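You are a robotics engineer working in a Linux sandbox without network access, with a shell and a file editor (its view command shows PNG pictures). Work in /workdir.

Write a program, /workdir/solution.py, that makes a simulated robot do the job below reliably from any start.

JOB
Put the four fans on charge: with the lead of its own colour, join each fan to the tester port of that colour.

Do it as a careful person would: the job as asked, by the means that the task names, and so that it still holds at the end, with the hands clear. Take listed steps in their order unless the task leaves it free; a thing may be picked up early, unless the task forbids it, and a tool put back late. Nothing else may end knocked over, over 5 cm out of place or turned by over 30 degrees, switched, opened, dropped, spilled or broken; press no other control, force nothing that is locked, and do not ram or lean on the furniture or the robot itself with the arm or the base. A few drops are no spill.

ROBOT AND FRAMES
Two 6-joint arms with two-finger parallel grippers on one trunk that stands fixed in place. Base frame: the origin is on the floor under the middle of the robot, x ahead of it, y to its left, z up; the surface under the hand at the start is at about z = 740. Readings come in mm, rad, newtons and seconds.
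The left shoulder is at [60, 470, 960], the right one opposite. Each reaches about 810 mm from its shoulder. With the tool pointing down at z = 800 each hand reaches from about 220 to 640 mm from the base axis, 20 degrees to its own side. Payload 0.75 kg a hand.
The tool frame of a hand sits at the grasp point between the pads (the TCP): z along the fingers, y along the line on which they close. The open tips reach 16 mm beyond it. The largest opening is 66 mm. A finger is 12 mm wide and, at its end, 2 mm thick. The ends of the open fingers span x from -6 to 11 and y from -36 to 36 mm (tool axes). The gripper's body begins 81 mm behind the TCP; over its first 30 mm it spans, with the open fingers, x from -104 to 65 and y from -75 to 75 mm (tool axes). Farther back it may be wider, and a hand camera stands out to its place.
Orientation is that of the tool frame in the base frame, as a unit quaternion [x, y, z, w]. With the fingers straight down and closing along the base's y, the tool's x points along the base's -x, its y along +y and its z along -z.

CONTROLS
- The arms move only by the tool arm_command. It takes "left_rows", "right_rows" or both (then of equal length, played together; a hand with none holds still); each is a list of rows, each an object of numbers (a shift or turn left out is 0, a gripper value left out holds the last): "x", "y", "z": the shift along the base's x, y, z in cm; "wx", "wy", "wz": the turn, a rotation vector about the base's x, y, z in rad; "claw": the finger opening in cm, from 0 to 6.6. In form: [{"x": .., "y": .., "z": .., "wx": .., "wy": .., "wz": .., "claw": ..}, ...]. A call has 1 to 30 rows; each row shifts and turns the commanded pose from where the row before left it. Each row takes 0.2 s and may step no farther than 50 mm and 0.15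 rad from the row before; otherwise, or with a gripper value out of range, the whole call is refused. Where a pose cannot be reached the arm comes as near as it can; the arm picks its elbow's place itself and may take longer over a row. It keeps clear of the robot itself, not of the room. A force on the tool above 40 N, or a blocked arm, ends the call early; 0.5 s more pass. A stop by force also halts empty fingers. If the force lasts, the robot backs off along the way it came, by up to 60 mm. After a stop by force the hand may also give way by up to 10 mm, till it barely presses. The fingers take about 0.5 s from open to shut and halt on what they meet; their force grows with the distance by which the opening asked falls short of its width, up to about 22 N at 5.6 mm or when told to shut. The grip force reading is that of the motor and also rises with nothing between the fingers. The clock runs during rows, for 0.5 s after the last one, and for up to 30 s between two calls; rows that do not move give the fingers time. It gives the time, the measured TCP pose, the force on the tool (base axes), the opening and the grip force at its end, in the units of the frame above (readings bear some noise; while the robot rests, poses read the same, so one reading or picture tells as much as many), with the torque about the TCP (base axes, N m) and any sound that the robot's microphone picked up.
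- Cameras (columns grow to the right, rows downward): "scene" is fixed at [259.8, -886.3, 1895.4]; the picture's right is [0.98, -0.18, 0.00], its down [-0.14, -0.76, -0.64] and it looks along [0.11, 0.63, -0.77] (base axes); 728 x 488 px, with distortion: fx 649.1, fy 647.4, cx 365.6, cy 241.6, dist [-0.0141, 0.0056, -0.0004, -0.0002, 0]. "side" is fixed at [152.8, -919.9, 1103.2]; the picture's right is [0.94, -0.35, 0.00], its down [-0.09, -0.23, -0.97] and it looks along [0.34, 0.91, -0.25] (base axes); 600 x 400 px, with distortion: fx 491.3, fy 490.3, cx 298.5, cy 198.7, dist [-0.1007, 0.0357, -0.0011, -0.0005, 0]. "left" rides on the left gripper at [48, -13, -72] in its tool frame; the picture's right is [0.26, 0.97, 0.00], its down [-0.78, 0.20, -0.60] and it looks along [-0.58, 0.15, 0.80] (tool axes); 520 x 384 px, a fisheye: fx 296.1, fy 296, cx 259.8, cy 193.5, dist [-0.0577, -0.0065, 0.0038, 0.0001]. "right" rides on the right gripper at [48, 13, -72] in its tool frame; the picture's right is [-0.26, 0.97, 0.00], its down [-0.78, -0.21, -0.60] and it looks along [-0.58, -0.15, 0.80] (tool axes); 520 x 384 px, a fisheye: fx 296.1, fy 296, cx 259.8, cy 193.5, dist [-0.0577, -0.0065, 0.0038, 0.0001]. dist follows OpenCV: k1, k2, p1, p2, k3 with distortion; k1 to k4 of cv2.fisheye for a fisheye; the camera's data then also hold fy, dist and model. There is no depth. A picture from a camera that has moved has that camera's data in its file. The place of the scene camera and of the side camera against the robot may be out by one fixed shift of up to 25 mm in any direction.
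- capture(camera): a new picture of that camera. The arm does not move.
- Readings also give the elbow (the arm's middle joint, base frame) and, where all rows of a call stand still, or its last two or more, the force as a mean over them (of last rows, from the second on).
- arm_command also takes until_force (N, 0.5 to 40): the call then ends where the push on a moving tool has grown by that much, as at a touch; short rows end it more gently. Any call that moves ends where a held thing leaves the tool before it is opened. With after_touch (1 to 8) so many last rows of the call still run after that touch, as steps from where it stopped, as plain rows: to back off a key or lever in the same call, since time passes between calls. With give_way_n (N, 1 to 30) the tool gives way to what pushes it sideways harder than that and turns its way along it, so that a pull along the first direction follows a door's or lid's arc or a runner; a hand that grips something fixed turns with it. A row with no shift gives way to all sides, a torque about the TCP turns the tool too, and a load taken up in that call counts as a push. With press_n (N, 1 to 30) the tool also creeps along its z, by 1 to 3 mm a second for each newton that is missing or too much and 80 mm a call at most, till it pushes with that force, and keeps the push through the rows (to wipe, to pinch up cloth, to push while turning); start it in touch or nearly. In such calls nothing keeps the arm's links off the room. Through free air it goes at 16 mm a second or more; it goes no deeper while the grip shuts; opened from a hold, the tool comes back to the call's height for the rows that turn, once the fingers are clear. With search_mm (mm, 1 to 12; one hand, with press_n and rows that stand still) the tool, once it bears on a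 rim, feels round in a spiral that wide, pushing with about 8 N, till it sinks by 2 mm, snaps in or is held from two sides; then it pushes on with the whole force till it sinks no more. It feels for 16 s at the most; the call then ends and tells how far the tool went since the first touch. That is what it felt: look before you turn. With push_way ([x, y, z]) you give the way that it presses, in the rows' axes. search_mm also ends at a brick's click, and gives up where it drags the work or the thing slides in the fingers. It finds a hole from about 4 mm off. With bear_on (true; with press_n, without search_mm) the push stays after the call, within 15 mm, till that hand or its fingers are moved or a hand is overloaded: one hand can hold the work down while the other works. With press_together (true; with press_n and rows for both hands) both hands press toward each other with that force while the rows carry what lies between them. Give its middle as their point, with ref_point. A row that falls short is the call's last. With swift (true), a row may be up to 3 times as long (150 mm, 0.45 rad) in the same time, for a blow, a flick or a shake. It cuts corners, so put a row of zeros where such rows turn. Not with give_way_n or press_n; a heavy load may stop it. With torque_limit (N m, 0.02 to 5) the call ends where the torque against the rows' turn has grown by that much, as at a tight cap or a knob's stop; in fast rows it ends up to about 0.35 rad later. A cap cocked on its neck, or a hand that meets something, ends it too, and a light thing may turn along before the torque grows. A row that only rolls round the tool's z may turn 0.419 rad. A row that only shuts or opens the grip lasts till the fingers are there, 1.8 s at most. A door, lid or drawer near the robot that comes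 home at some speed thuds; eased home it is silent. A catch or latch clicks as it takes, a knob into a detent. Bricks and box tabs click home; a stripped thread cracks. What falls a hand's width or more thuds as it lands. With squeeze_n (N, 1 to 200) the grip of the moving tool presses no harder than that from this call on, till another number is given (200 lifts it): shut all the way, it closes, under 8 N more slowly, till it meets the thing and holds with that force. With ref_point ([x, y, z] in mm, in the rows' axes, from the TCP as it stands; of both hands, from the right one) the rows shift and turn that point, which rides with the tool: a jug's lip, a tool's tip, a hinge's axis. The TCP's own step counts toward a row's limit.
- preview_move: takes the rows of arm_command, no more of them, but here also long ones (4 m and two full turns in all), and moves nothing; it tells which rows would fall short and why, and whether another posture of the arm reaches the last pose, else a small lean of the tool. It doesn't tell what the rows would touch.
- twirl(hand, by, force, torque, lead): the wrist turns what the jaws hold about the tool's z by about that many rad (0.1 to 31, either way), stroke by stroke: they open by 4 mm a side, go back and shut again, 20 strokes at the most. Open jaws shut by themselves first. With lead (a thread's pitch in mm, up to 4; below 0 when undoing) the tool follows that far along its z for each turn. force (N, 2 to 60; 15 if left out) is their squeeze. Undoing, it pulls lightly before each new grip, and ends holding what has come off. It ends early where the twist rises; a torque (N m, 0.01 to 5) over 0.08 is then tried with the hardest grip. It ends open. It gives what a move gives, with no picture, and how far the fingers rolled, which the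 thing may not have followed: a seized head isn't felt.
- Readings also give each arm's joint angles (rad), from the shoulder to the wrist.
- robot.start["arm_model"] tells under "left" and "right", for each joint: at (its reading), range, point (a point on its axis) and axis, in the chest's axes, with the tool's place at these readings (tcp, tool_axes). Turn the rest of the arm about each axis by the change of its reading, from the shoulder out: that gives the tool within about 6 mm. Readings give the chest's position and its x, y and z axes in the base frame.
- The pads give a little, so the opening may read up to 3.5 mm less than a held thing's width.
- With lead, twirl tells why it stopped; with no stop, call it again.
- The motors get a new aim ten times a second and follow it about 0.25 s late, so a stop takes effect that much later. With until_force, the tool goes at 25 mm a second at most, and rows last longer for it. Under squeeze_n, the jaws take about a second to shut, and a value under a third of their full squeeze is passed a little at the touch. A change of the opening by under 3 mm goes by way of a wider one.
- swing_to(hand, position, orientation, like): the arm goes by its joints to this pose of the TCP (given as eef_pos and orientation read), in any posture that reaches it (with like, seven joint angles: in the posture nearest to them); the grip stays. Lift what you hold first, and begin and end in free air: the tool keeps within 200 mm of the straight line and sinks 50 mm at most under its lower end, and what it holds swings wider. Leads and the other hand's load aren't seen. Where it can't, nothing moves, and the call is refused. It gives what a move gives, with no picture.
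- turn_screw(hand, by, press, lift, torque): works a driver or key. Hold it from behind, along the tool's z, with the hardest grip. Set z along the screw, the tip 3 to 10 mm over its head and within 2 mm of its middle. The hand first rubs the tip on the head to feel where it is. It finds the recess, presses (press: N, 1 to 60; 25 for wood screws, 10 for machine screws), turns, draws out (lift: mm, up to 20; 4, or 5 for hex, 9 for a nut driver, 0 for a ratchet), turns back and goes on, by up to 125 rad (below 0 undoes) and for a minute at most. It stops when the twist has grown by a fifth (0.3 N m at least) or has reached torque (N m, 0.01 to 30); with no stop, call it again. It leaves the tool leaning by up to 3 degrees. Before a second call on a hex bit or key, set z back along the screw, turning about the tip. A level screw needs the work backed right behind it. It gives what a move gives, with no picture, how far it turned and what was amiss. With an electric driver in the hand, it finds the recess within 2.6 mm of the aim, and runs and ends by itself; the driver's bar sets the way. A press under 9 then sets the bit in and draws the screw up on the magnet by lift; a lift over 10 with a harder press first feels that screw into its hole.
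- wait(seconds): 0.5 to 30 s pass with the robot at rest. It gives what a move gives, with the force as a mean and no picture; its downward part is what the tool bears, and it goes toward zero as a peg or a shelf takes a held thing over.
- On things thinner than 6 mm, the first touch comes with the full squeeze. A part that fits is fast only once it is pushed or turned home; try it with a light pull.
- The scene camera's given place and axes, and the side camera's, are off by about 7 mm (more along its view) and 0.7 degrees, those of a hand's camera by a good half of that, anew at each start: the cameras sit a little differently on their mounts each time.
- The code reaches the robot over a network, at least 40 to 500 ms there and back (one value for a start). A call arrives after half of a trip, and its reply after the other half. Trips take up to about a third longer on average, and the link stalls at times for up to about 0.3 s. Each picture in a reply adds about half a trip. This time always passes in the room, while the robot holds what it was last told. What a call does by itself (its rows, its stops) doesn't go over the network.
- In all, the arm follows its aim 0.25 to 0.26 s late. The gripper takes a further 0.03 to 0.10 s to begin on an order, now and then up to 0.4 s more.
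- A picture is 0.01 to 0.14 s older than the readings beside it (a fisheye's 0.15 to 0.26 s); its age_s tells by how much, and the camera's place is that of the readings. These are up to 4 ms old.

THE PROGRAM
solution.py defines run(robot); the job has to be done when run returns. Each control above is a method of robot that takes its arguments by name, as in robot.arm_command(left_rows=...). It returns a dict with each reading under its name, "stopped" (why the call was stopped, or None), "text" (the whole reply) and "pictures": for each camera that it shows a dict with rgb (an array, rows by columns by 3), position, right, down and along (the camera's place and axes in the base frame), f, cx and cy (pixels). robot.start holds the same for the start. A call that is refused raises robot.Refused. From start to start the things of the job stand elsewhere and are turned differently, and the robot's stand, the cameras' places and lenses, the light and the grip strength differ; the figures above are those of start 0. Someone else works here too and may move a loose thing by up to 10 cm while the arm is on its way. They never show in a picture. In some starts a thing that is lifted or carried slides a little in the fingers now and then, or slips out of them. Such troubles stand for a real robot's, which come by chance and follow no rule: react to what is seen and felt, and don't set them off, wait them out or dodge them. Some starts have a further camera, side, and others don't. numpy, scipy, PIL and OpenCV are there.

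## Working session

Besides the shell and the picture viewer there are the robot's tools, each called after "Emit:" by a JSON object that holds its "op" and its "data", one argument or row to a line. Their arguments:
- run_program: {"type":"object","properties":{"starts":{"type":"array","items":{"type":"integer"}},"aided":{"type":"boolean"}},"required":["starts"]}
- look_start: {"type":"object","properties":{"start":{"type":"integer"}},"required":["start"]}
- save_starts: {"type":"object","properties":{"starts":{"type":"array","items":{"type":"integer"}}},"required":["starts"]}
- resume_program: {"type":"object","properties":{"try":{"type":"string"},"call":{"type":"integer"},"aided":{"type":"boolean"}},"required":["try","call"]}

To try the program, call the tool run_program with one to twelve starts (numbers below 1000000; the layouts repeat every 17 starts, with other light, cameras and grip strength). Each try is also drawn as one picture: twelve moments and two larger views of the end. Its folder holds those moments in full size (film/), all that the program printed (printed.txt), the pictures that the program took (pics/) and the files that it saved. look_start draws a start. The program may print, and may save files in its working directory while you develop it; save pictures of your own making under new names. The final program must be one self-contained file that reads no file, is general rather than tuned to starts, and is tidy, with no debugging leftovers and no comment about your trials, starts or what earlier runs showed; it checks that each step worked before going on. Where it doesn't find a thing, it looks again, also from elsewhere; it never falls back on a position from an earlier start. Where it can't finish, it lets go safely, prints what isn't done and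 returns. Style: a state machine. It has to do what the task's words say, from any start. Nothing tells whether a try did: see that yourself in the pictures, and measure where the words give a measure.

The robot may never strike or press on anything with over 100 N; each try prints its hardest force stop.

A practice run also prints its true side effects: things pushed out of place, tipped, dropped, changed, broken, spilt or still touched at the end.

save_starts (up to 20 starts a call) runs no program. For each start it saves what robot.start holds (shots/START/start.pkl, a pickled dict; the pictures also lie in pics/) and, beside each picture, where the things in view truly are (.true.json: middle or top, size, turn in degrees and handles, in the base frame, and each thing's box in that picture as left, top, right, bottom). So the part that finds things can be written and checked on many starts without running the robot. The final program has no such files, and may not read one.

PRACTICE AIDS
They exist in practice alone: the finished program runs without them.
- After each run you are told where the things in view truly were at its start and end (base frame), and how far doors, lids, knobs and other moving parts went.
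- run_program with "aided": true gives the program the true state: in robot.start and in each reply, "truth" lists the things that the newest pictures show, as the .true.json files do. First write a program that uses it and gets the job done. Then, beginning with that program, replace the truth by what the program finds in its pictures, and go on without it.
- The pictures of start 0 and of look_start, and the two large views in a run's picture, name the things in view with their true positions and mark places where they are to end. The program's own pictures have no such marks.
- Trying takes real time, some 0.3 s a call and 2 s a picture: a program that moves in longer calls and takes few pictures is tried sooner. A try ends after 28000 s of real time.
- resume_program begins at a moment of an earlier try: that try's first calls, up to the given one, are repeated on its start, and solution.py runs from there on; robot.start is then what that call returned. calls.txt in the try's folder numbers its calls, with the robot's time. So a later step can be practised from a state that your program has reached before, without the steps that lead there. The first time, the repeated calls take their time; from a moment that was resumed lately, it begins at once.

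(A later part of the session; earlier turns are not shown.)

```bash
cd /workdir && cat src/f_find.py; cat dev/harness.py; cat dev/stub.py dev/ed.py dev/brief.sh dev/res.sh
```

```text
# ---------------------------------------------------------------- finding things

TILTS = [(0, np.pi / 2), (0.4, 0), (0.7, 0), (-0.25, 0), (0.2, 0.7), (0.2, -0.7)]  # Pitch and roll.


def spread(*deviations):
    return np.diag(np.square(deviations))


def find_mount(shots, mount):
    """The camera's true pose on the hand, from pictures of the fingers at known openings."""
    grid = np.stack(np.meshgrid(*[np.arange(-13, 13.1)] * 3), -1).reshape(-1, 3)
    score = 0
    for view, opening in shots:
        edges = finger_edges(opening)
        normals = edges.outline(view, mount)[1]
        pixels = view.project(edges.point - grid[:, None], mount)
        light = np.log(cv2.GaussianBlur(view.image.mean(2), (0, 0), 1) + 0.05)
        score = score + (sample(light, pixels + 3 * normals) - sample(light, pixels - 3 * normals)).sum(1)
    mount, covariance = shifted(mount, grid[score.argmax()]), spread(3, 3, 3, 0.005, 0.005, 0.005)
    shares = []
    for view, opening in shots:
        fit = fit_edges(view, finger_edges(opening), lambda step: nudged(mount, step), covariance, (5, 3, 2, 2))
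        mount = nudged(mount, fit.step)
        covariance = np.linalg.inv(np.linalg.inv(covariance) + 0.5 * fit.information)
        shares.append(fit.matched.mean())
    return mount if np.mean(shares) > 0.6 else None


def find_plates(view):
    """The middle pixel of each port's plate that shows whole: a coloured rectangle on black."""
    plates = {}
    for colour in HUES:
        for contour in cv2.findContours(view.colour_mask(colour), cv2.RETR_EXTERNAL, cv2.CHAIN_APPROX_NONE)[0]:
            if len(contour) < 40 or not sample(view.usable, contour[:, 0], smooth=False).all():
                continue
            middle = view.on_plane(contour[:, 0].mean(0), 2, PORT_Z)
            outline = view.on_plane(contour[:, 0], 0, middle[0])
            width, height = np.ptp(outline[:, 1:], axis=0)
            fill = cv2.contourArea(outline[:, 1:].astype(np.float32)) / max(width * height, 1)
            around = sample(view.hsv, view.project(middle + 1.3 * (outline - middle)))[:, 2]
            if 26 < width < 54 and 20 < height < 48 and fill > 0.7 and np.percentile(around, 70) < 0.5:
                plates[colour] = view.project(0.5 * (outline.min(0) + outline.max(0)))
    return plates


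def read_fan_colour(view, y):
    """The colour of the fan at this place, or None if it does not show clearly."""
    face = view.hull_mask([box_corners(HANDLE_XS[:1], (y - 10, y + 10), (115, HEAD_Z + 10))])
    counts = {colour: int((view.colour_mask(colour, 0.17) & face & view.usable).sum()) for colour in HUES}
    first, second = sorted(counts, key=counts.get, reverse=True)[:2]
    return first if counts[first] > 0.3 * face.sum() + 40 + 3 * counts[second] else None


def level_grid(middle, half):
    steps = np.arange(-half, half + 0.01)
    return np.stack(np.meshgrid(middle[0] + steps, middle[1] + steps, middle[2]), -1)[:, :, 0]


def plug_seeds(view, mask, height):
    """Places at a height where the colour lies too broad to be cable."""
    eye, above = view.pose[:3, 3], view.pose[2, 3] - height
    if above < 20 or not mask.any():
        return []
    points = level_grid(np.r_[eye[:2] + 0.5 * above * view.pose[:2, 2], height], 1.8 * above)
    flat = sample(mask, view.project(points), smooth=False)
    flat &= (np.linalg.norm(points - eye, axis=-1) < 2.4 * above) & (points[..., 0] > TABLE_EDGE)
    depth = cv2.GaussianBlur(cv2.distanceTransform(flat, cv2.DIST_L2, 5), (0, 0), 1.2)
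    seeds = []
    while depth.max() > 3.4 and len(seeds) < 8:
        row, column = np.unravel_index(depth.argmax(), depth.shape)
        seeds.append(points[row, column])
        cv2.circle(depth, (int(column), int(row)), 12, 0, -1)
    return seeds


def rough_plug_poses(view, evidence, seed, tilt):
    """The places and headings near a seed at which the outline of a plug with this tilt suits the colour best."""
    shape = PLUGS["narrow"]._replace(width=14.5)
    patch = sample(evidence, view.project(level_grid(seed, 46)))
    slant = (seed - view.pose[:3, 3])[:2] / (view.pose[2, 3] - seed[2])
    results = []
    for yaw in np.radians(np.arange(0, 360, 10)):
        parts = []
        for solid in (plug_body(shape), plug_sleeve(shape)):
            points = solid @ resting(shape, seed, yaw, *tilt)[:3, :3].T
            corners = np.round((points[:, :2] + points[:, 2:] * slant + 36) * 16).astype(np.int32)
            parts.append(cv2.fillConvexPoly(np.zeros((73, 73), np.uint8), cv2.convexHull(corners), 1, shift=4))
        body, sleeve = parts
        template = np.where(body, 1, np.where(sleeve, 2, np.where(grown(body, 4) > grown(sleeve, 2), -0.7, 0)))
        scores = cv2.matchTemplate(patch, template.astype(np.float32), cv2.TM_CCORR)
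        row, column = np.unravel_index(scores.argmax(), scores.shape)
        results.append((scores.max(), seed + (column - 10, row - 10, 0), yaw))
    first = max(results, key=lambda result: result[0])
    second = max((r for r in results if abs(wrap(r[2] - first[2])) > 0.6), key=lambda result: result[0])
    return [first[1:], second[1:]]


def fit_plug(view, plug, covariance, reaches, mask, hidden=0.4):
    """Fit a plug's outline to its colour, starting from where it is. The score tells how well it suits the picture."""
    shape, step = PLUGS[plug.kind], np.zeros(6)

    def place_camera(step):
        return inverse(nudged(plug.pose, step)) @ view.pose

    for stage in (reaches, (2, 2)):
        camera = place_camera(step)
        past_sleeve = view.without(view.hull_mask([plug_sleeve(shape)], camera, margin=2))
        edges = plug_edges(shape, plug.colour, camera[:3, 3])
        fit = fit_edges(past_sleeve, edges, place_camera, covariance, stage, step, mask)
        step = fit.step
    camera = place_camera(step)
    body, sleeve = (view.hull_mask([solid], camera) for solid in (plug_body(shape), plug_sleeve(shape)))
    outline = fit.matched.sum() / max(fit.seen.sum(), (1 - hidden) * len(fit.seen))
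    score = outline * min(1, view.share(mask, body) / 0.85) ** 2
    score *= min(1, 0.25 + view.share(mask, sleeve & (1 - grown(body, 1))))
    return plug._replace(pose=nudged(plug.pose, step), score=score, distance=np.linalg.norm(camera[:3, 3]))


def fit_lying_plug(view, colour, kinds, seed, level, mask):
    """The plug that suits the colour round a seed best. If none that lies flat does, it may be tilted or on its side."""
    distance = np.linalg.norm(seed - view.pose[:3, 3])
    scale = view.focal[0] / distance
    evidence = (2.0 * mask - view.usable).astype(np.float32)

    def best_fit(tilts, covariance):
        fits = []
        guesses = [(*guess, tilt) for tilt in tilts for guess in rough_plug_poses(view, evidence, seed, tilt)]
        for (place, yaw, tilt), kind in product(guesses, kinds):
            pose = resting(PLUGS[kind], np.r_[place[:2], level], yaw, *tilt)
            ray = place - view.pose[:3, 3]
            pose[:2, 3] += ray[:2] * (pose[2, 3] - place[2]) / ray[2]
            fits.append(fit_plug(view, Plug(colour, kind, pose), covariance, (2 + 1.5 * scale, 2 + 0.5 * scale), mask))
        return max(fits, key=lambda plug: plug.score)

    flat = best_fit([(0, 0)], spread(3, 3, 1.2, 0.02, 0.02, 0.12))
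    enough, handicap = (0.9, 0.08) if distance < CLOSE_UP else (0.72, 0.2)
    if flat.score > enough:
        return flat
    tilted = best_fit(TILTS, spread(3, 3, 2, 0.15, 0.15, 0.15))
    return max(flat, tilted._replace(score=tilted.score - handicap), key=lambda plug: plug.score)


def find_plugs(view, colour, kinds, level):
    """The plugs of this colour and these kinds that lie at a level in this picture, the clearest first."""
    view = view.past_other_leads(colour)
    mask = view.lead_mask(colour) & view.usable
    plugs = []
    for seed in plug_seeds(view, mask, level + 4.5):
        clear = [plug for plug in plugs if plug.score > 0.7]
        if len(clear) == len(kinds):
            break
        if all(np.linalg.norm(carry(inverse(plug.pose), seed) / (24, 9, 99)) > 1 for plug in clear):
            plugs.append(fit_lying_plug(view, colour, kinds, seed, level, mask))
    plugs.sort(key=lambda plug: -plug.score)
    return [plug for i, plug in enumerate(plugs)
            if plug.score > 0.42 and all(gap_between(plug.pose, other.pose) > 12 for other in plugs[:i])]


def fit_held_plug(view, held, mount):
    """The plug in the fingers as this picture shows it. It is told from the paler fans by its own saturation."""
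    view = view.past_other_leads(held.colour)
    view.pose = inverse(held.pose) @ mount
    around = view.hull_mask([plug_body(PLUGS[held.kind])], margin=8) & view.usable & view.lead_mask(held.colour)
    mask = view.colour_mask(held.colour, 0.82 * np.percentile(np.r_[view.hsv[around > 0, 1], 0.5], 75))

    def fit(start):
        return fit_plug(view, held._replace(pose=start), spread(2, 0.4, 1, 0.015, 0.06, 0.015), (8, 4), mask, 0.65)

    best = fit(np.eye(4))
    if best.score < 0.8:
        starts = [frame(turn(pitch * Y), (x, 0, z)) for x, z, pitch in product((-6, 0, 6), (-4, 0, 4), (-0.3, 0, 0.3))]
        other = max(map(fit, starts), key=lambda plug: plug.score)
        best = other if other.score > best.score + 0.12 else best
    # The plug's distance shows only by its size, so a small change along the line of sight is mostly noise.
    rise, sight = best.pose[2, 3], view.pose[:3, 3]
    noise = 0.6 * rise / max(sight[2], 25) * sight if abs(rise) < 2.2 else 0
    return best._replace(pose=held.pose @ shifted(best.pose, -noise))


def shows_plug(view, plug):
    """Whether a plug's colour fills the place where it should be; None if too little of that place shows."""
    view = view.past_other_leads(plug.colour)
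    body, sleeve = (view.hull_mask([solid]) for solid in plug_solids(plug))
    if np.count_nonzero(body & view.usable) < 0.4 * np.count_nonzero(body) + 20:
        return None
    if level_of(plug) < HOLDER_TOP:
        return view.share(view.lead_mask(plug.colour), body) > 0.66
    # In front of its fan, a plug stands out only by being more vivid.
    handle = view.hull_mask([box_corners(HANDLE_XS[:1], plug.pose[1, 3] + (-17, 17), (100, 145))])
    vividness = view.hsv[..., 1] * view.hsv[..., 2] * view.colour_mask(plug.colour, 0.1)
    inside, beside = (vividness[(part & view.usable) > 0] for part in (body, handle & (1 - grown(body | sleeve, 3))))
    return bool(np.median(inside) > 1.6 * np.median(beside)) if len(beside) else None


class TableMap:
    """What the hand cameras have shown of the table: where the plugs lie and where each lead runs."""

    PITCH = 5.0

    def __init__(self, room):
        self.room = room
        xs, ys = np.arange(TABLE_EDGE, 301, self.PITCH), np.arange(-TABLE_HALF, TABLE_HALF + 1, self.PITCH)
        self.cells = np.stack(np.meshgrid(xs, ys, [2.0]), -1)[:, :, 0]
        self.open = room.distance(self.cells.reshape(-1, 3)).reshape(len(ys), len(xs)) > 0
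        self.unseen = self.open.copy()
        self.traces = {colour: np.zeros_like(self.open) for colour in HUES}
        self.plugs = []
        self.hints = {}

    def distances(self, place):
        return np.linalg.norm(self.cells[..., :2] - place[:2], axis=-1)

    def cell_of(self, place):
        return np.unravel_index(self.distances(place).argmin(), self.open.shape)

    def note(self, view):
        view = view.without(view.hull_mask(fan_solids(), margin=2))
        table = view.without(view.hull_mask(tester_solids((0, TESTER_DEPTH), (0, TESTER_TOP)), margin=2))
        top = view.without(1 - view.hull_mask(tester_solids((0, TESTER_DEPTH), (TESTER_TOP + 2, TESTER_TOP + 14))))
        eye, pixels = view.pose[:3, 3], view.project(self.cells)
        shown = sample(table.usable, pixels, smooth=False) > 0
        shown &= np.linalg.norm(self.cells - eye, axis=-1) < min(420, 2.3 * eye[2])
        clear = cv2.erode(shown.astype(np.uint8), disc(5)) > 0
        self.unseen &= ~clear
        for colour in HUES:
            self.traces[colour][shown] = sample(grown(view.lead_mask(colour), 2), pixels, smooth=False)[shown]
            kinds = [kind for kind in PLUGS if (colour, kind) not in self.room.seated]
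            found = kinds and find_plugs(table, colour, kinds, 0) + find_plugs(top, colour, kinds, TESTER_TOP)
            found = sorted(found, key=lambda plug: -plug.score)[:len(kinds)]
            self.forget(lambda old: old.colour == colour and (
                clear[self.cell_of(old.pose[:3, 3])] or any(gap_between(old.pose, new.pose) < 12 for new in found)))
            self.plugs = found + self.plugs

    def forget(self, stale):
        """Drop the sightings that are stale, and keep their places as hints for the next search."""
        self.hints.update({plug[:2]: plug.pose[:3, 3] for plug in reversed(self.plugs) if stale(plug)})
        self.plugs = [plug for plug in self.plugs if not stale(plug)]

    def find(self, colour, kind):
        """The newest clear sighting of this plug, or else one that may have been taken for the lead's other end."""
        plugs = [plug for plug in self.plugs if plug.colour == colour]
        others = sum(plug.kind != kind for plug in plugs) + ((colour, OTHER_END[kind]) in self.room.seated)
        fitting = [plug for plug in plugs if plug.kind == kind or others > 1 and plug.distance > CLOSE_UP]
        return min(fitting, key=lambda plug: (plug.kind != kind, plug.score < 0.6), default=None)

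    def likeliest(self, missing, start):
        """The unseen spot where these plugs are likeliest to be, or None. It counts as seen from now on."""
        weights = np.zeros(self.open.shape, np.float32)
        for colour, kind in missing:
            weight = 0.05 + (cv2.distanceTransform(1 - self.traces[colour].astype(np.uint8), cv2.DIST_L2, 3) < 14)
            if (colour, kind) in self.hints:
                weight = weight + 6 * np.exp(-0.5 * (self.distances(self.hints[colour, kind]) / 70) ** 2)
            weights += weight * (self.room.slack(Plug(colour, kind, None), self.cells) > -90)
        weights = cv2.GaussianBlur(weights * self.unseen, (0, 0), 12) * self.unseen / (400 + self.distances(start))
        if weights.max() <= 0:
            return None
        spot = self.cells.reshape(-1, 3)[weights.argmax()]
        self.unseen &= self.distances(spot) > 45
        return spot

    def free_radius(self, plug):
        """How far each cell is from other leads, from other plugs and from the edge of the open table."""
        taken = ~self.open | np.any([trace for colour, trace in self.traces.items() if colour != plug.colour], 0)
        for other in self.plugs:
            taken |= self.distances(other.pose[:3, 3]) < 20
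        return self.PITCH * cv2.distanceTransform(np.pad(1 - taken.astype(np.uint8), 1), cv2.DIST_L2, 5)[1:-1, 1:-1]

    def neighbours(self, plug):
        return [other for other in self.plugs if gap_between(other.pose, plug.pose) > 9]

    def hems_in(self, plug, opening):
        """Whether another plug lies where the fingers have to come down."""
        beside = np.linspace(PLUGS[plug.kind].width / 2, opening / 2 + 2, 4)
        points = carry(plug.pose, box_corners((-9, -3, 3), np.r_[-beside, beside], [0]))
        return any((np.abs(carry(inverse(other.pose), points)) < (21, PLUGS[other.kind].width / 2, 9)).all(1).any()
                   for other in self.neighbours(plug))
"""dev runner: logs states, calls and pictures; pickles the job at every state."""
import sys;sys.path.insert(0,'/workdir/dev')
import lib
from lib import *
import os,time,traceback,copy
def P(p):
    e=Rotation.from_matrix(p[:3,:3]).as_euler('ZYX',degrees=True);return '%s ypr%s'%(p[:3,3].round(1),e.round(1))
def PP(p): return 'None' if p is None else '%s%s %s s%.2f d%d'%(p.colour[0],p.kind[0],P(p.pose),p.score,p.distance)
class Link:
    def __init__(s,robot,n0=0): s.r=robot;s.start=robot.start;s.Refused=robot.Refused;s.n=n0;s.last=robot.start;s.pic=None
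    def __getattr__(s,n):
        if n.startswith('__'): raise AttributeError(n)
        def f(**k):
            r=getattr(s.r,n)(**k);s.n+=1
            if 'clock' in r:s.last=r
            if n=='capture':s.pic=r
            if r.get('stopped') or r.get('heard') or 'out of reach' in r.get('text',''):
                print('   !call',s.n,'stopped',r.get('stopped'),'heard',r.get('heard'),'reach' if 'out of reach' in r['text'] else '')
            return r
        return f
VIEWS=[];STATE=['']
def flush():
    os.makedirs('dbg',exist_ok=True);os.makedirs('views',exist_ok=True)
    while VIEWS:
        v=VIEWS.pop(0);im=bgr(v,2)
        if hasattr(v,'edges'):overlay(v,v.edges,v.pose,v.fit,2,im)
        if hasattr(v,'fan'):overlay(v,v.fan[0],v.fan[2],v.fan[1],2,im)
        if v.tag=='pick' and v.last:v.plug=v.last[0]
        del v.last
        for p in getattr(v,'found',[])+([v.plug] if hasattr(v,'plug') else []):draw_plug(im,v,p,2)
        if hasattr(v,'held'):draw_plug(im,v,v.held,2,v.mount)
        cv2.imwrite('dbg/%04d_%s.jpg'%(v.n,v.tag),im,[1,85])
        pickle.dump({k:x for k,x in v.__dict__.items() if k not in('image','hsv','usable','edges','fan')}|{'usable':np.packbits(v.usable)},open('views/%04d_%s.pkl'%(v.n,v.tag),'wb'))
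def wrap_(cls,name,after=None,before=None):
    f=getattr(cls,name)
    def g(*a,**k):
        if before:before(*a,**k)
        r=f(*a,**k)
        if after:after(r,*a,**k)
        return r
    g.__name__=name;setattr(cls,name,g)
def instrument():
    def looked(v,arm):
        flush();v.n=arm.robot.n;v.tag=STATE[0];v.mount=arm.mount;v.side=arm.side;v.pic=arm.robot.pic['pictures'][arm.side];v.white=arm.white;v.held0=arm.held;v.opening=arm.opening;v.truth=arm.robot.pic.get('truth');v.found=[];v.last=[];VIEWS.append(v)
    wrap_(Arm,'look',looked)
    f=lib.find_plugs
    def fp(view,*a,**k):
        r=f(view,*a,**k);view.__dict__.setdefault('found',[]).extend(r);return r
    lib.find_plugs=fp
    L={}
    def hook(name,after):
        f=getattr(lib,name)
        def g(*a,**k):
            r=f(*a,**k);after(r,*a,**k);return r
        setattr(lib,name,g)
    hook('fit_edges',lambda r,v,e,pc,*a:L.update(edges=e,fit=r,pc=pc))
    hook('fit_plug',lambda r,v,*a:v.last.__setitem__(slice(None),[r]))
    hook('fit_held_plug',lambda r,v,*a:setattr(v,'held',r))
    hook('shows_plug',lambda r,v,p:(r is not True or STATE[0]!='inspect') and print('  shows',v.n,p[:2],r))
    wrap_(Surveyor,'track',lambda r,s,arm,v,*a:v.__dict__.update(edges=L['edges'],fit=L['fit']))
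    wrap_(Surveyor,'fan_shift',lambda r,s,arm,v,c:setattr(v,'fan',(L['edges'],L['fit'],L['pc'](L['fit'].step))))
    wrap_(TableMap,'note',lambda r,m,v,*a:print('  look',v.n,'eye',v.pose[:3,3].round(),' | '.join('%s%s %d,%d,%d s%.2f%s'%(p.colour[0],p.kind[0],*p.pose[:2,3],np.degrees(yaw_of(p.pose)),p.score,' p%d r%d'%tuple(np.degrees(tilt_of(p)))*int(np.abs(tilt_of(p)).max()>.2)+' TOP'*bool(level_of(p))) for p in getattr(v,'found',[]))))
    wrap_(Worker,'look_at',before=lambda s,spot:print('  look_at',spot[:2]))
    wrap_(Surveyor,'go',lambda r,s,arm,goal,*a:(not r or gap_between(goal,arm.pose)>8) and print('  go',arm.side,r,'goal',carry(goal,TIP).round(),'miss',step_to(goal,arm.pose)[:3].round(),'q',arm.angles))
    wrap_(Surveyor,'track',lambda r,s,arm,v,*a:(not r or STATE[0]!='prepare') and print('  track',v.n,r,v.fit.matched.sum(),v.fit.seen.sum(),v.fit.step[:3]))
    wrap_(Surveyor,'fan_shift',lambda r,s,arm,v,c:print('  fan',r,v.fan[1].matched.sum(),v.fan[1].seen.sum()))
    wrap_(Worker,'straddle',lambda r,s,g,p:print('  straddle','blind' if r is p else PP(r),'tip',g.arm.tip,'rel',None if r is None else carry(inverse(footprint(r.pose)),g.arm.tip),'F',g.arm.force))
    wrap_(Worker,'pinch',lambda r,s,arm,p:print('  grasp',r is not None,'w',arm.opening,'hand roll %d'%np.degrees(np.arcsin(arm.pose[2,1]))))
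    wrap_(Worker,'lift',lambda r,s,arm,p:print('  lifted w',arm.opening,P(CARRIER@arm.held.pose)))
    wrap_(Worker,'wring',lambda r,s,arm,p:print('  wring',r))
    wrap_(Worker,'wringing_way',lambda r,s,arm,p:print('  wway',len(r),r and P(r[-1]@arm.held.pose)))
    wrap_(Worker,'take_from_socket',lambda r,s,arm,p:print('  unplug',r,arm.tip))
    wrap_(Worker,'holds_well',lambda r,s,arm,v:print('  held',v.n,r,P(CARRIER@v.held.pose),'s%.2f'%v.held.score,'w',arm.opening))
    M=[None];F=open('follow.txt','w',buffering=1);Q=[0]
    def fb(arm,path,*a,**k):Q[0]=np.array(path[-2]) if len(path)>1 else arm.angles
    wrap_(Arm,'follow',lambda r,arm,path,*a,**k:r and not k.get('touching') and print(arm.sign,*np.r_[Q[0],path[-1],arm.aim,arm.angles].round(5),k.get('stride',40),k.get('rest',0),file=F),fb)
    def ph(s,arm,mouth):M[0]=mouth
    def done(r,s,arm,mouth):M[0]=None;print('  push_home',r,'held',arm.held[:2])
    wrap_(Worker,'push_home',done,ph)
    def st(tag):return lambda r,arm,pt,*a,**k:M[0] is not None and print('   ',tag,(carry(arm.pose,pt)-M[0]).round(1),'F',arm.force,'w',arm.opening)
    wrap_(Arm,'creep',st('creep'));wrap_(Arm,'push',st('push'))
    wrap_(Worker,'handy_place',lambda r,s,a,p:print('  handy',0.0,None if r is None else P(r@a.held.pose)))
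    wrap_(Worker,'draw_out',lambda r,s,a:print('  draw_out',r,a.tip))
    wrap_(Worker,'drag',lambda r,s,g,p:print('  drag',r,'from',p.pose[:2,3],'to',g.arm.tip))
def dump(job,name):
    link=job.robot;job.robot=None
    for a in job.arms.values():a.robot=None;a.reply={k:v for k,v in a.reply.items() if k!='pictures'}
    pur=job.purpose;job.purpose=pur and pur.__name__
    pickle.dump((job,name),open('ck/%04d.pkl'%link.n,'wb'))
    job.robot=link;job.purpose=pur
    for a in job.arms.values():a.robot=link
def main(robot,resume=None,limit=400,hook=None):
    out=sys.stdout;sys.stdout=open('out.txt','w',buffering=1);os.makedirs('ck',exist_ok=True);instrument();cv2.setNumThreads(1)
    if resume:
        d,n=resume;link=Link(robot,n);job,name=pickle.load(open(glob.glob('/workdir/runs/%03d_start%d'%d if isinstance(d,tuple) else '/workdir/runs/%03d_*'%d)[0]+'/ck/%04d.pkl'%n,'rb'))
        job.__dict__.setdefault('feels',defaultdict(list));job.__dict__.setdefault('restarts',Counter())
        job.robot=link;job.purpose=job.purpose and getattr(job,job.purpose)
        for a in job.arms.values():a.robot=link
        state=getattr(job,name)
    else:
        link=Link(robot);job=Job(link);state=job.prepare
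    try:
        for i in range(limit):
            if hook:state=hook(job,state)
            if not state:break
            name=STATE[0]=state.__name__;dump(job,name);t=time.process_time()
            print('== %s call %d t=%.0f'%(name,link.n,link.last['clock']),job.key,'sb %.1f'%job.setbacks[job.key],
                  ('%s %s %s c%.1f'%(PP(job.plug),job.purpose.__name__,job.grip.arm.side,job.grip.cost) if name in('pick','free') else PP(job.plug) if name=='approach' else ''))
            state=state()
            if time.process_time()-t>6:print('  cpu %.1f'%(time.process_time()-t))
    except Exception:
        traceback.print_exc(file=sys.stdout);out.write(traceback.format_exc()[-400:])
    flush();n=len(job.room.seated) if job.room else -1
    print('END seated',n,'calls',link.n,'t',link.last['clock'],dict(job.setbacks));out.write('seated %d t=%.0f sb=%.1f\n'%(n,link.last['clock'],sum(job.setbacks.values())))
import sys;sys.path.insert(0,'/workdir/dev')
import harness
def run(robot): harness.main(robot)
import re
def sub(f,a,b):
    f='/workdir/src/'+f if '/' not in f else f
    s=open(f).read();assert s.count(a)==1,(f,s.count(a),a);open(f,'w').write(s.replace(a,b))
def put(f,name,new):
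    """replace def/class `name` (top level or method) by new text"""
    f='/workdir/src/'+f if '/' not in f else f
    s=open(f).read();m=list(re.finditer(r'^( *)(def|class) %s\b'%name,s,re.M));assert len(m)==1,(f,name,len(m));m=m[0];ind=len(m.group(1))
    e=re.compile(r'\n+(?= {0,%d}[^ \n)\]])'%ind).search(s,m.end());end=e.start() if e else len(s.rstrip('\n'))
    tail=s[end:]
    if not new.strip():tail=tail.lstrip('\n')
    open(f,'w').write(s[:m.start()]+new.strip('\n')+tail)
#!/bin/bash
# brief.sh run-pattern : compact log
for d in /workdir/runs/$1*; do echo "#### $(basename $d)"; python3 - "$d/out.txt" ${2:-0} ${3:-99999} <<'P'
import re,sys
lo,hi=int(sys.argv[2]),int(sys.argv[3]);call=0;line=''
def num(s): return [round(float(x)) for x in re.findall(r'-?\d+\.?\d*(?:e[-+]\d+)?',s)]
def out(s):
    global line
    if lo<=call<=hi: line+=s
for l in open(sys.argv[1]):
    m=re.match(r"== (\w+) call (\d+) t=\d+ (\(.*?\)|None) sb ([\d.]+)(.*)",l)
    if m:
        st,call,key,sb,r=m.groups();call=int(call);key=''.join(w[0] for w in re.findall(r'\w+',key))
        if st=='find': out('\n%d %s(%s)'%(call,key,sb))
        elif st in('approach',):
            n=num(r);out(' A%d[%s %d,%d,%d y%d%s]'%(call,r[1:3],*n[:4],' p%d r%d'%(n[4],n[5]) if max(map(abs,n[4:6]))>12 else '') if len(n)>5 else ' A')
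        elif st in('pick','free'):
            n=num(r);w=r.split();out(' %s%d[%d,%d,%d y%d%s %s %s %s]'%(st,call,*n[:4],' p%d r%d'%(n[4],n[5]) if max(map(abs,n[4:6]))>12 else '',w[-5],w[-3][:3],w[-2][0]))
        elif st in('inspect','finish','relocate','restart'): out(' %s%d'%(st,call))
        continue
    l=l.strip()
    if l.startswith('straddle None'): out(' NOSTRADDLE')
    elif l.startswith('straddle blind'): out(' blind')
    elif l.startswith('grasp'): w=l.split();out(' g%s%s%s'%('' if w[1]=='True' else 'FAIL',w[3],'@'+w[-1] if len(w)==7 and abs(int(w[-1]))>5 else ''))
    elif l.startswith(('wring','unplug')): out(' '+l.split()[0]+('' if 'True' in l else 'FAIL'))
    elif l.startswith('held') and 'False' in l: n=num(l);out(' BADHOLD%d[%d,%d p%d]'%(n[0],n[1],n[3],n[5]))
    elif l.startswith('push_home'): out(' IN' if 'True' in l else ' MISS')
    elif l.startswith('handy'): n=num(l);out(' handy%s[%s]'%(' tilt' if not l.startswith('handy 0.0') else '','%d,%d y%d'%(n[1],n[2],n[4]) if len(n)>4 else None))
    elif l.startswith('!call'):
        if 'heard snap' not in l: out(' !%d:%s'%(num(l)[0],'STOP' if 'stopped None' not in l else 'reach' if 'reach' in l else l.split('heard ')[1].strip()))
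    elif l.startswith('go') : out(' go%s%s'%('FAIL' if 'False' in l else 'miss',num(l)[:3] if 'False' in l else num(l)[3:6]))
    elif l.startswith('drag'): out(' drag%s%s'%('' if 'True' in l else 'FAIL',num(l)[2:4]))
    elif l.startswith('draw_out'): out(' draw_out'+('' if 'True' in l else 'FAIL'))
    elif l.startswith('shows'): out(' shows:'+''.join(w[0] for w in re.findall(r"'(\w+)'",l))+l.split()[-1][0])
    elif l.startswith('track') and 'False' in l: out(' NOTRACK')
    elif l.startswith('look '): out('.')
    elif l.startswith(('END','Traceback','Not done','File')) or 'Error' in l: line+='\n'+l[:200]
print(line.strip())
P
done
#!/bin/bash
# res.sh run start call [limit]
printf "import sys;sys.path.insert(0,'/workdir/dev')\nimport harness\ndef run(robot): harness.main(robot,resume=(($1,$2),$3),limit=${4:-400})\n" > /workdir/solution.py
```

```bash
cd /workdir && cat src/b_view.py src/c_models.py
```

```text
# ---------------------------------------------------------------- pictures

def white_of(rgb):
    """The colour that the grey table and walls have in this picture."""
    pixels = rgb[::4, ::4].reshape(-1, 3).astype(float)
    pixels = pixels[(pixels.mean(1) > np.percentile(pixels.mean(1), 55)) & (pixels.max(1) < 253)]
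    white = np.median(pixels, 0)
    grey = pixels[np.ptp(pixels / white, axis=1) < 0.1 * (pixels / white).mean(1)]
    if len(grey) < 50:
        return white
    return np.median(grey / grey.mean(1, keepdims=True), 0) * np.median(grey.mean(1))


class View:
    """A hand camera's picture, scaled so that the table is white, with its fisheye lens."""

    def __init__(self, picture, white):
        self.image = (picture["rgb"] / white).astype(np.float32)
        u, _, v = np.linalg.svd(np.array([picture[k] for k in ("right", "down", "along")]).T)
        self.read_pose = frame(u @ v, picture["position"])
        self.pose = self.read_pose
        self.focal = np.array([picture["f"], picture.get("fy", picture["f"])])
        self.centre = np.array([picture["cx"], picture["cy"]])
        self.dist = np.asarray(picture["dist"], float)
        self.hsv = cv2.cvtColor(cv2.GaussianBlur(self.image, (0, 0), 0.6), cv2.COLOR_RGB2HSV)
        rows, columns = np.indices(self.image.shape[:2])
        self.usable = (np.hypot(columns - self.centre[0], rows - self.centre[1]) < 280).astype(np.uint8)
        self.usable[:3], self.usable[-3:], self.usable[:, :3], self.usable[:, -3:] = 0, 0, 0, 0

    def _stretch(self, angle):
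        k, a = self.dist, angle * angle
        return 1 + a * (k[0] + a * (k[1] + a * (k[2] + a * k[3])))

    def project(self, points, camera=None):
        camera = self.pose if camera is None else camera
        local = (np.asarray(points, float) - camera[:3, 3]) @ camera[:3, :3]
        radius = np.maximum(np.hypot(local[..., 0], local[..., 1]), 1e-9)
        angle = np.minimum(np.arctan2(radius, local[..., 2]), 1.5)
        return local[..., :2] * (angle * self._stretch(angle) / radius)[..., None] * self.focal + self.centre

    def rays(self, pixels):
        flat = (np.asarray(pixels, float) - self.centre) / self.focal
        radius = np.maximum(np.linalg.norm(flat, axis=-1, keepdims=True), 1e-9)
        angle = radius
        for _ in range(10):
            angle = radius / self._stretch(angle)
        return np.concatenate([flat * np.sin(angle) / radius, np.cos(angle)], -1) @ self.pose[:3, :3].T

    def on_plane(self, pixels, axis, level):
        rays = self.rays(pixels)
        return self.pose[:3, 3] + rays * ((level - self.pose[axis, 3]) / rays[..., axis])[..., None]

    def colour_mask(self, colour, saturation=0.3):
        hue, sat, value = np.moveaxis(self.hsv, -1, 0)
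        return ((np.abs(hue - HUES[colour]) < 18) & (sat > saturation) & (sat * value > 0.05)).astype(np.uint8)

    def lead_mask(self, colour, share=0.55):
        return self.colour_mask(colour, share * LEAD_SATURATIONS[colour])

    def share(self, mask, part):
        """How much of what shows of a part of the picture a mask covers; a half if nothing of it shows."""
        part = part & self.usable
        return (np.count_nonzero(part & mask) + 1) / (np.count_nonzero(part) + 2)

    def without(self, mask):
        """The same picture with a part of it put out of use."""
        view = copy(self)
        view.usable = self.usable & (1 - mask)
        return view

    def past_other_leads(self, colour):
        return self.without(grown(np.max([self.lead_mask(other) for other in HUES if other != colour], 0), 2))

    def hull_mask(self, solids, camera=None, margin=0):
        """Where convex solids, each given by points on its outline, lie in the picture."""
        camera = self.pose if camera is None else camera
        mask = np.zeros(self.image.shape[:2], np.uint8)
        for points in solids:
            if ((points - camera[:3, 3]) @ camera[:3, 2]).max() > 0:
                hull = cv2.convexHull(np.round(self.project(points, camera) * 16).astype(np.int32))
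                cv2.fillConvexPoly(mask, hull, 1, shift=4)
        return grown(mask, margin)


def disc(radius):
    return cv2.getStructuringElement(cv2.MORPH_ELLIPSE, (2 * radius + 1, 2 * radius + 1))


def grown(mask, radius):
    return cv2.dilate(mask, disc(radius)) if radius else mask


def sample(image, pixels, smooth=True):
    pixels = np.asarray(pixels, np.float32)
    grid = pixels if pixels.ndim == 3 else pixels[None]
    values = cv2.remap(image, grid[..., 0], grid[..., 1], cv2.INTER_LINEAR if smooth else cv2.INTER_NEAREST)
    return values if pixels.ndim == 3 else values[0]


class Edges:
    """Points on a model's edges. Across each, going outward, a weighted sum of colours drops."""

    def __init__(self):
        self.items = []

    def line(self, start, end, outward, colour, count, radius=0.0, group=""):
        start, end = np.asarray(start, float), np.asarray(end, float)
        for share in (np.arange(count) + 0.5) / count:
            self.items.append((start + share * (end - start), unit(end - start), outward, colour, radius, group))

    def rectangle(self, middle, half_width, half_height, colour, counts, corner, sign=1, group=""):
        for side in (1, -1):
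            mid, half = middle + side * half_height * Z, (half_width - corner) * Y
            self.line(mid - half, mid + half, sign * side * Z, colour, counts[0], group=group)
            mid, half = middle + side * half_width * Y, (half_height - corner) * Z
            self.line(mid - half, mid + half, sign * side * Y, colour, counts[1], group=group)

    def done(self):
        columns = list(zip(*self.items))
        self.point, self.along, self.outward, self.colour, self.radius = (np.array(c, float) for c in columns[:5])
        self.group = np.array(columns[5])
        return self

    def outline(self, view, camera):
        """The pixels of the points and the outward normals there."""
        across = unit(np.cross(self.along, self.point - camera[:3, 3]))
        across *= np.sign((across * self.outward).sum(1))[:, None]
        points = self.point + across * self.radius[:, None]
        pixels, ahead, beside = view.project([points, points + 0.1 * self.along, points + 0.1 * across], camera)
        normals = unit(ahead - pixels)[:, ::-1] * (1, -1)
        return pixels, normals * np.sign(((beside - pixels) * normals).sum(1))[:, None]


def find_drops(image, pixels, normals, colours, reach, mask=None):
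    """How far along each normal the sharpest drop lies, and how steep it is.

    With a mask, any change of colour counts as a drop, but only where the normal leaves the mask.
    """
    steps = np.arange(-reach - 3, reach + 3.01, 0.5)
    lines = pixels[:, None] + steps[:, None] * normals[:, None]
    sideways = normals[:, None, ::-1] * (1, -1)
    slopes = -2 * gaussian_filter1d(sum(sample(image, lines + k * sideways) for k in (-1, 0, 1)) / 3, 1.4, 1, order=1)
    if mask is None:
        slope, leaving = np.einsum("nsc,nc->ns", slopes, colours), 1
    else:
        inside = sample(mask.astype(np.float32), lines)
        slope, leaving = np.linalg.norm(slopes, axis=-1), np.maximum(inside[:, 1:-11] - inside[:, 10:-2], 0)
    inner = slope[:, 6:-6]
    peaks = (inner >= slope[:, 5:-7]) & (inner >= slope[:, 7:-5])
    strength = np.where(peaks, inner * leaving, 0)
    best = (strength * np.exp(-0.5 * (steps[6:-6] / (1.2 * reach)) ** 2)).argmax(1)
    rows = np.arange(len(pixels))
    before, at, after = (slope[rows, best + k] for k in (5, 6, 7))
    return steps[best + 6] + 0.25 * (before - after) / np.minimum(before - 2 * at + after, -1e-6), strength[rows, best]


Fit = namedtuple("Fit", "step information pull seen matched")


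def fit_edges(view, edges, place_camera, covariance, reaches, start=None, mask=None):
    """Fit the parameters of place_camera, which have this covariance about 0, to the picture's edges."""
    prior = np.linalg.inv(covariance)
    step = np.zeros(len(prior)) if start is None else np.array(start, float)
    probes = np.diag(0.01 / np.sqrt(np.diag(prior)))
    for reach in reaches:
        pixels, normals = edges.outline(view, place_camera(step))
        offsets, steepness = find_drops(view.image, pixels, normals, edges.colour, reach, mask)
        seen = sample(view.usable, pixels, smooth=False) > 0
        found = seen & (steepness > 0.022)
        jacobian = np.array([((edges.outline(view, place_camera(step + p))[0] - pixels) * normals).sum(1) / p.sum()
                             for p in probes]).T
        change = np.zeros(len(step))
        for scale in (0.6 * reach, 0.35 * reach, 0.2 * reach, 0.2 * reach):
            errors = offsets - jacobian @ change
            weights = found / (1 + (errors / (2 * scale)) ** 2) ** 2 / 0.45 ** 2
            information = jacobian.T @ (jacobian * weights[:, None])
            pull = jacobian.T @ (weights * (offsets + jacobian @ step))
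            change = np.linalg.solve(information + prior, pull) - step
        step = step + change
    return Fit(step, information, pull, seen, found & (np.abs(offsets - jacobian @ change) < 0.8))


# ---------------------------------------------------------------- models of the things

def finger_edges(opening):
    edges = Edges()
    for side in (1, -1):
        front, back, heel, outer, root = np.array([
            (8.45, 0.08, 16.0), (-1.25, -0.12, 15.6), (-11.7, 2.71, -14.0), (8.45, 1.58, 16.0), (14.55, 14.13, -14.0),
        ]) * (1, side, 1) + side * opening / 2 * Y
        edges.line(0.9 * front + 0.1 * back, 0.1 * front + 0.9 * back, Z - side * Y, DARK, 6)
        edges.line(0.9 * back + 0.1 * heel, heel, -X - side * Y, DARK, 12)
        edges.line(0.9 * outer + 0.1 * root, 0.2 * outer + 0.8 * root, X + side * Y + Z, DARK, 12)
    return edges.done()


def finger_solids(opening):
    tip = [(8.45, 0, 16), (8.45, 1.5, 16), (-1.25, -0.2, 15.6), (-1.25, 1.5, 15.6)]
    middle = [(14.6, 2.7, -14), (14.6, 14.1, -14), (-11.7, 2.6, -14), (-11.7, 14.1, -14)]
    knuckle = [(18, 4.5, -32), (18, 27, -32), (-18, 4.3, -32), (-18, 27, -32)]
    root = [(20, 5, -40), (20, 42, -40), (20, 5, -65), (20, 42, -65), (-28, 6, -60), (-28, 42, -60)]
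    return [np.array(part) * (1, side, 1) + side * opening / 2 * Y
            for side in (1, -1) for part in (tip + middle, middle + knuckle, knuckle + root)]


def ring(middle, radius, count=16):
    angles = np.arange(count) * 2 * np.pi / count
    return middle + radius * (np.cos(angles)[:, None] * Y + np.sin(angles)[:, None] * Z)


def tester_solids(xs, zs):
    """A slab as long as the tester, in short pieces since the lens bends long edges."""
    cuts = np.linspace(-TESTER_HALF, TESTER_HALF, 13)
    return [box_corners(xs, ys, zs) for ys in zip(cuts, cuts[1:])]


def fan_solids():
    solids = []
    for y in FAN_YS:
        solids.append(box_corners(HOLDER_XS, (y - HOLDER_HALF - 2, y + HOLDER_HALF + 2), (TESTER_TOP, HOLDER_TOP)))
        solids.append(box_corners(HANDLE_XS, (y - HANDLE_HALF, y + HANDLE_HALF), (HOLDER_TOP, HEAD_Z)))
        solids.append(np.vstack([ring(np.array([x, y, HEAD_Z]), HEAD_RADIUS + 1) for x in HEAD_XS]))
    return solids


def bench_edges(eye, port_colours, fan_colours):
    """The edges of the tester and of the fans that show from this place."""
    edges = Edges()
    if eye[0] < -20:
        for y, colour in zip(PORT_YS, port_colours):
            middle = np.array([0, y, np.mean(PLATE_ZS)])
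            edges.rectangle(middle, PLATE_HALF, np.ptp(PLATE_ZS) / 2, CHROMA[colour], (8, 6), 4, group="plate")
            if np.linalg.norm(middle - eye) < 190:
                edges.rectangle(np.array([0, y, PORT_Z]), *PORT_RIM, CHROMA[colour], (4, 2), 1.5, -1, "port " + colour)
    if eye[2] > TESTER_TOP + 40:
        for x, outward in zip(LABEL_XS, (-X, X)):
            edges.line((x, -80, TESTER_TOP), (x, 80, TESTER_TOP), outward, LIGHT, 14, group="label")
    for y, colour in zip(FAN_YS, fan_colours):
        if colour is None:
            continue
        wood, paint = CHROMA["yellow"], CHROMA[colour]
        if eye[2] > TESTER_TOP + 15:
            edges.line((HOLDER_XS[0], y - 25, TESTER_TOP), (HOLDER_XS[0], y + 25, TESTER_TOP), -Z, wood, 7, group="holder")
        for side in (1, -1):
            aside = side * (eye[1] - y)
            if abs(aside - HOLDER_HALF) > 3:
                foot = np.array([HOLDER_XS[int(aside > HOLDER_HALF)], y + side * HOLDER_HALF, TESTER_TOP])
                edges.line(foot + 3 * Z, foot + 33 * Z, side * Y, wood, 5, group="holder")
            half = HANDLE_HALF - HANDLE_ROUND
            x = HANDLE_XS[1] - HANDLE_ROUND if aside > half else HANDLE_XS[0] + HANDLE_ROUND
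            edges.line((x, y + side * half, 102), (x, y + side * half, 145), side * Y, paint, 6, HANDLE_ROUND, "handle")
        socket = np.array([HANDLE_XS[0], y, SOCKET_Z])
        if np.linalg.norm(socket - eye) < 190:
            edges.rectangle(socket, *SOCKET_HOLE, LIGHT, (4, 1), 1.0, -1, "socket " + colour)
        middle = np.array([HEAD_XS[0], y, HEAD_Z])
        for point in ring(middle, HEAD_RADIUS, 20):
            outward = unit(point - middle)
            if (point - eye) @ outward > 0:
                along = 0.1 * np.cross(X, outward)
                edges.line(point - along, point + along, outward, paint, 1, group="head")
    return edges.done()


def plug_edges(shape, colour, eye, count=7):
    """The outline of a plug's body from this place in the plug's frame, but for where the sleeve covers it."""
    edges, axes = Edges(), np.eye(3)
    half = np.array(shape[:3]) / 2 - PLUG_ROUND
    facing = half + GLANCING * np.linalg.norm(eye)
    for run in range(3):
        a, b = (run + 1) % 3, (run + 2) % 3
        for sign_a, sign_b in ((1, 1), (1, -1), (-1, 1), (-1, -1)):
            if (sign_a * eye[a] > facing[a]) != (sign_b * eye[b] > facing[b]):
                outward = sign_a * axes[a] + sign_b * axes[b]
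                end = 0.92 * half[run] * axes[run]
                edges.line(half * outward - end, half * outward + end, outward, CHROMA[colour],
                           max(2, round(count * half[run] / 8)), PLUG_ROUND, "xyz"[run])
    return edges.done()


def plug_body(shape):
    half = np.array(shape[:3]) / 2 - 0.3
    return box_corners(*zip(-half, half))


def plug_sleeve(shape, length=SLEEVE_LENGTH):
    back = -shape.length / 2
    return np.vstack([ring(back * X, 3.2, 8), ring((back - length) * X, 2.2, 8)])


def plug_solids(plug, tail=SLEEVE_LENGTH):
    """A plug's body, and its sleeve with the start of the cable, where the plug is."""
    shape = PLUGS[plug.kind]
    return [carry(plug.pose, solid) for solid in (plug_body(shape), plug_sleeve(shape, tail))]


def nose_of(plug):
    shape = PLUGS[plug.kind]
    return carry(plug.pose, (shape.length / 2 + shape.shell) * X)


def depth_of(shape, rotation):
    """How far a plug's lowest corner lies under its middle."""
    return np.abs(rotation[2]) @ shape[:3] / 2


def resting(shape, place, yaw, pitch=0.0, roll=0.0):
    """The pose of a plug that touches a level surface at a place."""
    rotation = turn(yaw * Z) @ turn(pitch * Y) @ turn(roll * X)
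    return frame(rotation, place + depth_of(shape, rotation) * Z)


def level_of(plug):
    """The height of what a plug lies on. Up to a few thicknesses of cable, that is the table."""
    level = plug.pose[2, 3] - depth_of(PLUGS[plug.kind], plug.pose[:3, :3])
    return level if level > 14 else 0.0


def tilt_of(plug):
    """How far a plug's nose points down and how far it is rolled off its broad face, if that showed clearly."""
    if plug.distance > CLOSE_UP or plug.score < 0.7:
        return 0.0, 0.0
    x, y, z = plug.pose[2, :3]
    return -np.arcsin(x), wrap(2 * np.arctan2(y, z)) / 2


def box_points(xs, ys, zs, pitch=11.0):
    """Points all over the surface of a box."""
    grid = np.stack(np.meshgrid(*[np.linspace(a, b, int(np.ceil((b - a) / pitch)) + 1) for a, b in (xs, ys, zs)]), -1)
    inner = np.zeros(grid.shape[:3], bool)
    inner[1:-1, 1:-1, 1:-1] = True
    return grid[~inner]


HAND_BODY = np.vstack([
    box_points((-22, 24), (-75, 75), (-112, -80)),                                            # rail
    box_points((-32, 28), (-28, 28), (-215, -112)),                                           # motors
    box_points((24, 66), (-24, 24), (-92, -62)),                                              # camera
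    box_points((-75, -32), (-21, 21), (-138, -118)),                                          # bracket
    carry(frame(turn(0.436 * Y), (-84, 0, -105)), box_points((-22, 22), (-21, 21), (-28, 0))),  # housing
])


def finger_points(opening):
    points = []
    for solid in finger_solids(opening):
        half = len(solid) // 2
        points += [share * solid[:half] + (1 - share) * solid[-half:] for share in np.linspace(0, 1, 5)]
    return np.vstack(points)


def seated_pose(kind, y):
    """Where a plug sits in the port or in the fan at this place."""
    face = (0, y, PORT_Z) if kind == "wide" else (HANDLE_XS[0], y, SOCKET_Z)
    return frame(place=face - PLUGS[kind].length / 2 * X)


def beyond(values, span):
    return np.maximum(span[0] - values, values - span[1])


def outside(*gaps):
    """The distance from a solid, given the gaps to it in directions at right angles; below 0 inside."""
    gaps = np.array(gaps)
    return np.sqrt(np.square(np.maximum(gaps, 0)).sum(0)) + np.minimum(gaps.max(0), 0)


def distance_to_bench(points):
    """How far each point lies outside the tester, the holders and the fans."""
    x, y, z = points.T
    aside = np.abs(y - np.array(FAN_YS)[:, None]).min(0)
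    radius = np.hypot(aside, z - HEAD_Z)
    return np.min([outside(beyond(x, (0, TESTER_DEPTH)), np.abs(y) - TESTER_HALF, z - TESTER_TOP),
                   outside(beyond(x, TAB_XS), np.abs(y) - TAB_END, z - TAB_TOP),
                   outside(beyond(x, HOLDER_XS), aside - HOLDER_HALF, z - HOLDER_TOP),
                   outside(beyond(x, HANDLE_XS), aside - HANDLE_HALF, z - HEAD_Z),
                   outside(beyond(x, HEAD_XS), radius - HEAD_RADIUS),
                   outside(beyond(x, KNOB_XS), radius - KNOB_RADIUS)], 0)
```

```bash
cd /workdir && cat solution.py | head -40; cat runs/043*/printed.txt | head -40; grep -l "reach" runs/0[34]*/out.txt; grep -A1 "reach" runs/042_start74/out.txt | grep "go " | cut -c1-200 | head -40
```

```text
import sys;sys.path.insert(0,'/workdir/dev')
from lib import *
import re
def run(robot):
    f=open('out.txt','w',buffering=1)
    for side in ('left','right'):
        arm=Arm(robot,side);cur=arm.read_pose
        def prev(*poses):
            rows=[];c=cur
            for p in poses:
                s=step_to(p,c);c=p
                rows.append(dict(zip(("x","y","z","wx","wy","wz"),map(float,np.r_[s[:3]/10,s[3:]]))))
            try: return robot.preview_move(**{side+'_rows':rows})['text']
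            except robot.Refused as e: return 'REF '+str(e)
        first=True
        for y in ((175,92) if side=='left' else (-75,)):
          for lean in (32,24):
            for z in (744,767,790,810,830):
                t=prev(hand_pose((380,y,z),0,np.radians(lean)),hand_pose((180,y,z),0,np.radians(lean)))
                if first: print(t,file=f);first=False
                print(side,y,lean,z,re.findall(r'row \d[^)]*',t)[:2],file=f)
runs/042_start74/out.txt
runs/043_start74/out.txt
  go left False goal [-85. 125.  26.] miss [ 0.  1. -6.] q [ 1.22  0.38  2.24 -1.09  0.63  2.18]
  go left False goal [-86.  42.  26.] miss [  5.  -3. -15.] q [ 1.3   0.49  1.94 -0.87  0.75  1.98]
  go right False goal [ -82. -125.   26.] miss [-10.  14. -16.] q [ 1.3   0.5   1.92 -0.93  0.66  1.93]
  go right False goal [ -83. -125.   26.] miss [ -9.  -1. -26.] q [ 1.35  0.54  1.85 -0.97  0.78  2.04]
  go right False goal [ -70. -306.   40.] miss [ -4. 109. -28.] q [-0.2   0.22  2.58  1.02  0.9   1.62]
  go right False goal [ -68. -304.   38.] miss [ 18. 143. -31.] q [-0.26  0.08  2.69  1.01  0.8   2.35]
  go right False goal [ -68. -304.   38.] miss [ 18. 144. -31.] q [-0.26  0.08  2.68  1.01  0.8   2.36]
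  go right False goal [ -68. -304.   38.] miss [ 18. 144. -31.] q [-0.26  0.08  2.68  1.01  0.8   2.35]
  go right False goal [ -68. -304.   38.] miss [ 17. 144. -31.] q [-0.26  0.08  2.68  1.01  0.8   2.35]
  go right False goal [-88. -42.  26.] miss [-6.  8. -7.] q [ 1.34  0.72  1.48 -0.65  0.85  1.69]
  go right False goal [-83. -42.  26.] miss [-11.   5. -11.] q [ 1.35  0.75  1.45 -0.72  0.89  1.75]
  go right False goal [-85. -42.  26.] miss [-13.   7. -27.] q [ 1.39  0.73  1.47 -0.87  0.95  1.88]
  go right False goal [  -8. -320.   37.] miss [-2. -9. 23.] q [ 0.51  0.34  2.46  2.12  0.25 -3.04]
  go right False goal [  -8. -320.   37.] miss [-2. -9. 22.] q [ 0.52  0.33  2.46  2.06  0.22 -3.06]
  go right False goal [  -8. -320.   37.] miss [ -3. -10.  19.] q [ 0.52  0.32  2.45  2.    0.21 -3.06]
  go right False goal [  -8. -320.   37.] miss [ 1. -9.  9.] q [ 0.56  0.27  2.43  1.57  0.11 -3.05]
  go right False goal [ -81. -341.  131.] miss [-61. -34.  91.] q [ 0.59  0.24  2.42  1.33  0.11 -3.04]
  go right False goal [ -67. -495.  290.] miss [ -49. -201.  234.] q [ 0.59  0.2   2.4   1.18  0.15 -3.07]
  go right False goal [ -67. -495.  290.] miss [ -48. -202.  229.] q [ 0.61  0.18  2.4   0.97  0.14 -3.04]
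  go right False goal [ -63. -343.  131.] miss [-56. -31. 101.] q [ 0.54  0.3   2.49  2.4   0.26 -3.07]
  go right False goal [ -67. -495.  290.] miss [ -61. -191.  253.] q [ 0.54  0.29  2.48  2.35  0.25 -3.07]
  go right False goal [ -67. -495.  290.] miss [ -66. -196.  241.] q [ 0.54  0.26  2.46  2.23  0.25 -3.06]
  go right False goal [ -67. -495.  290.] miss [ -70. -201.  228.] q [ 0.53  0.22  2.45  2.11  0.24 -3.04]
  go right False goal [ -75. -325.  146.] miss [-78. -23.  77.] q [ 0.53  0.21  2.44  2.05  0.23 -3.07]
  go right False goal [ -67. -495.  290.] miss [ -74. -205.  213.] q [ 0.53  0.18  2.43  1.96  0.22 -3.07]
  go right False goal [ -67. -495.  290.] miss [ -75. -208.  203.] q [ 0.53  0.16  2.41  1.82  0.22 -3.04]
  go right False goal [ -67. -495.  290.] miss [ -75. -212.  195.] q [ 0.53  0.14  2.4   1.72  0.23 -3.04]
  go right False goal [ -88. -311.  131.] miss [-98. -23.  24.] q [ 0.56  0.09  2.39  1.42  0.17 -3.07]
  go right False goal [ -67. -495.  290.] miss [ -75. -215.  173.] q [ 0.56  0.07  2.37  1.25  0.19 -3.03]
  go right False goal [ -67. -495.  290.] miss [ -73. -218.  161.] q [ 0.56  0.03  2.36  1.12  0.22 -3.06]
  go right False goal [ -67. -495.  290.] miss [ -70. -219.  139.] q [ 0.58 -0.03  2.32  0.77  0.27 -3.02]
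  go right False goal [ -51. -361.  146.] miss [-47. -85. -13.] q [ 0.61 -0.03  2.29  0.6   0.32 -3.02]
  go right False goal [ -91. -386.  146.] miss [ -78. -113.  -14.] q [ 0.64 -0.04  2.27  0.42  0.35 -3.01]
  go right False goal [ -71. -331.  131.] miss [-57. -62. -27.] q [ 0.68 -0.05  2.26  0.27  0.38 -3.01]
  go right False goal [ -67. -495.  290.] miss [ -51. -228.  131.] q [ 0.69 -0.06  2.26  0.21  0.39 -3.01]
  go right False goal [ -67. -495.  290.] miss [ -50. -226.  128.] q [ 0.7  -0.07  2.25  0.15  0.41 -3.01]
  go right False goal [ -67. -495.  290.] miss [ -50. -223.  126.] q [ 0.7  -0.08  2.25  0.1   0.42 -3.01]
  go right False goal [ -65. -343.  146.] miss [-45. -64. -22.] q [ 0.72 -0.08  2.24  0.04  0.44 -3.01]
  go right False goal [ -67. -495.  290.] miss [ -48. -220.  126.] q [ 0.72 -0.08  2.24 -0.01  0.46 -3.01]
  go right False goal [ -67. -495.  290.] miss [ -47. -216.  122.] q [ 0.73 -0.09  2.24 -0.07  0.48 -3.01]
```

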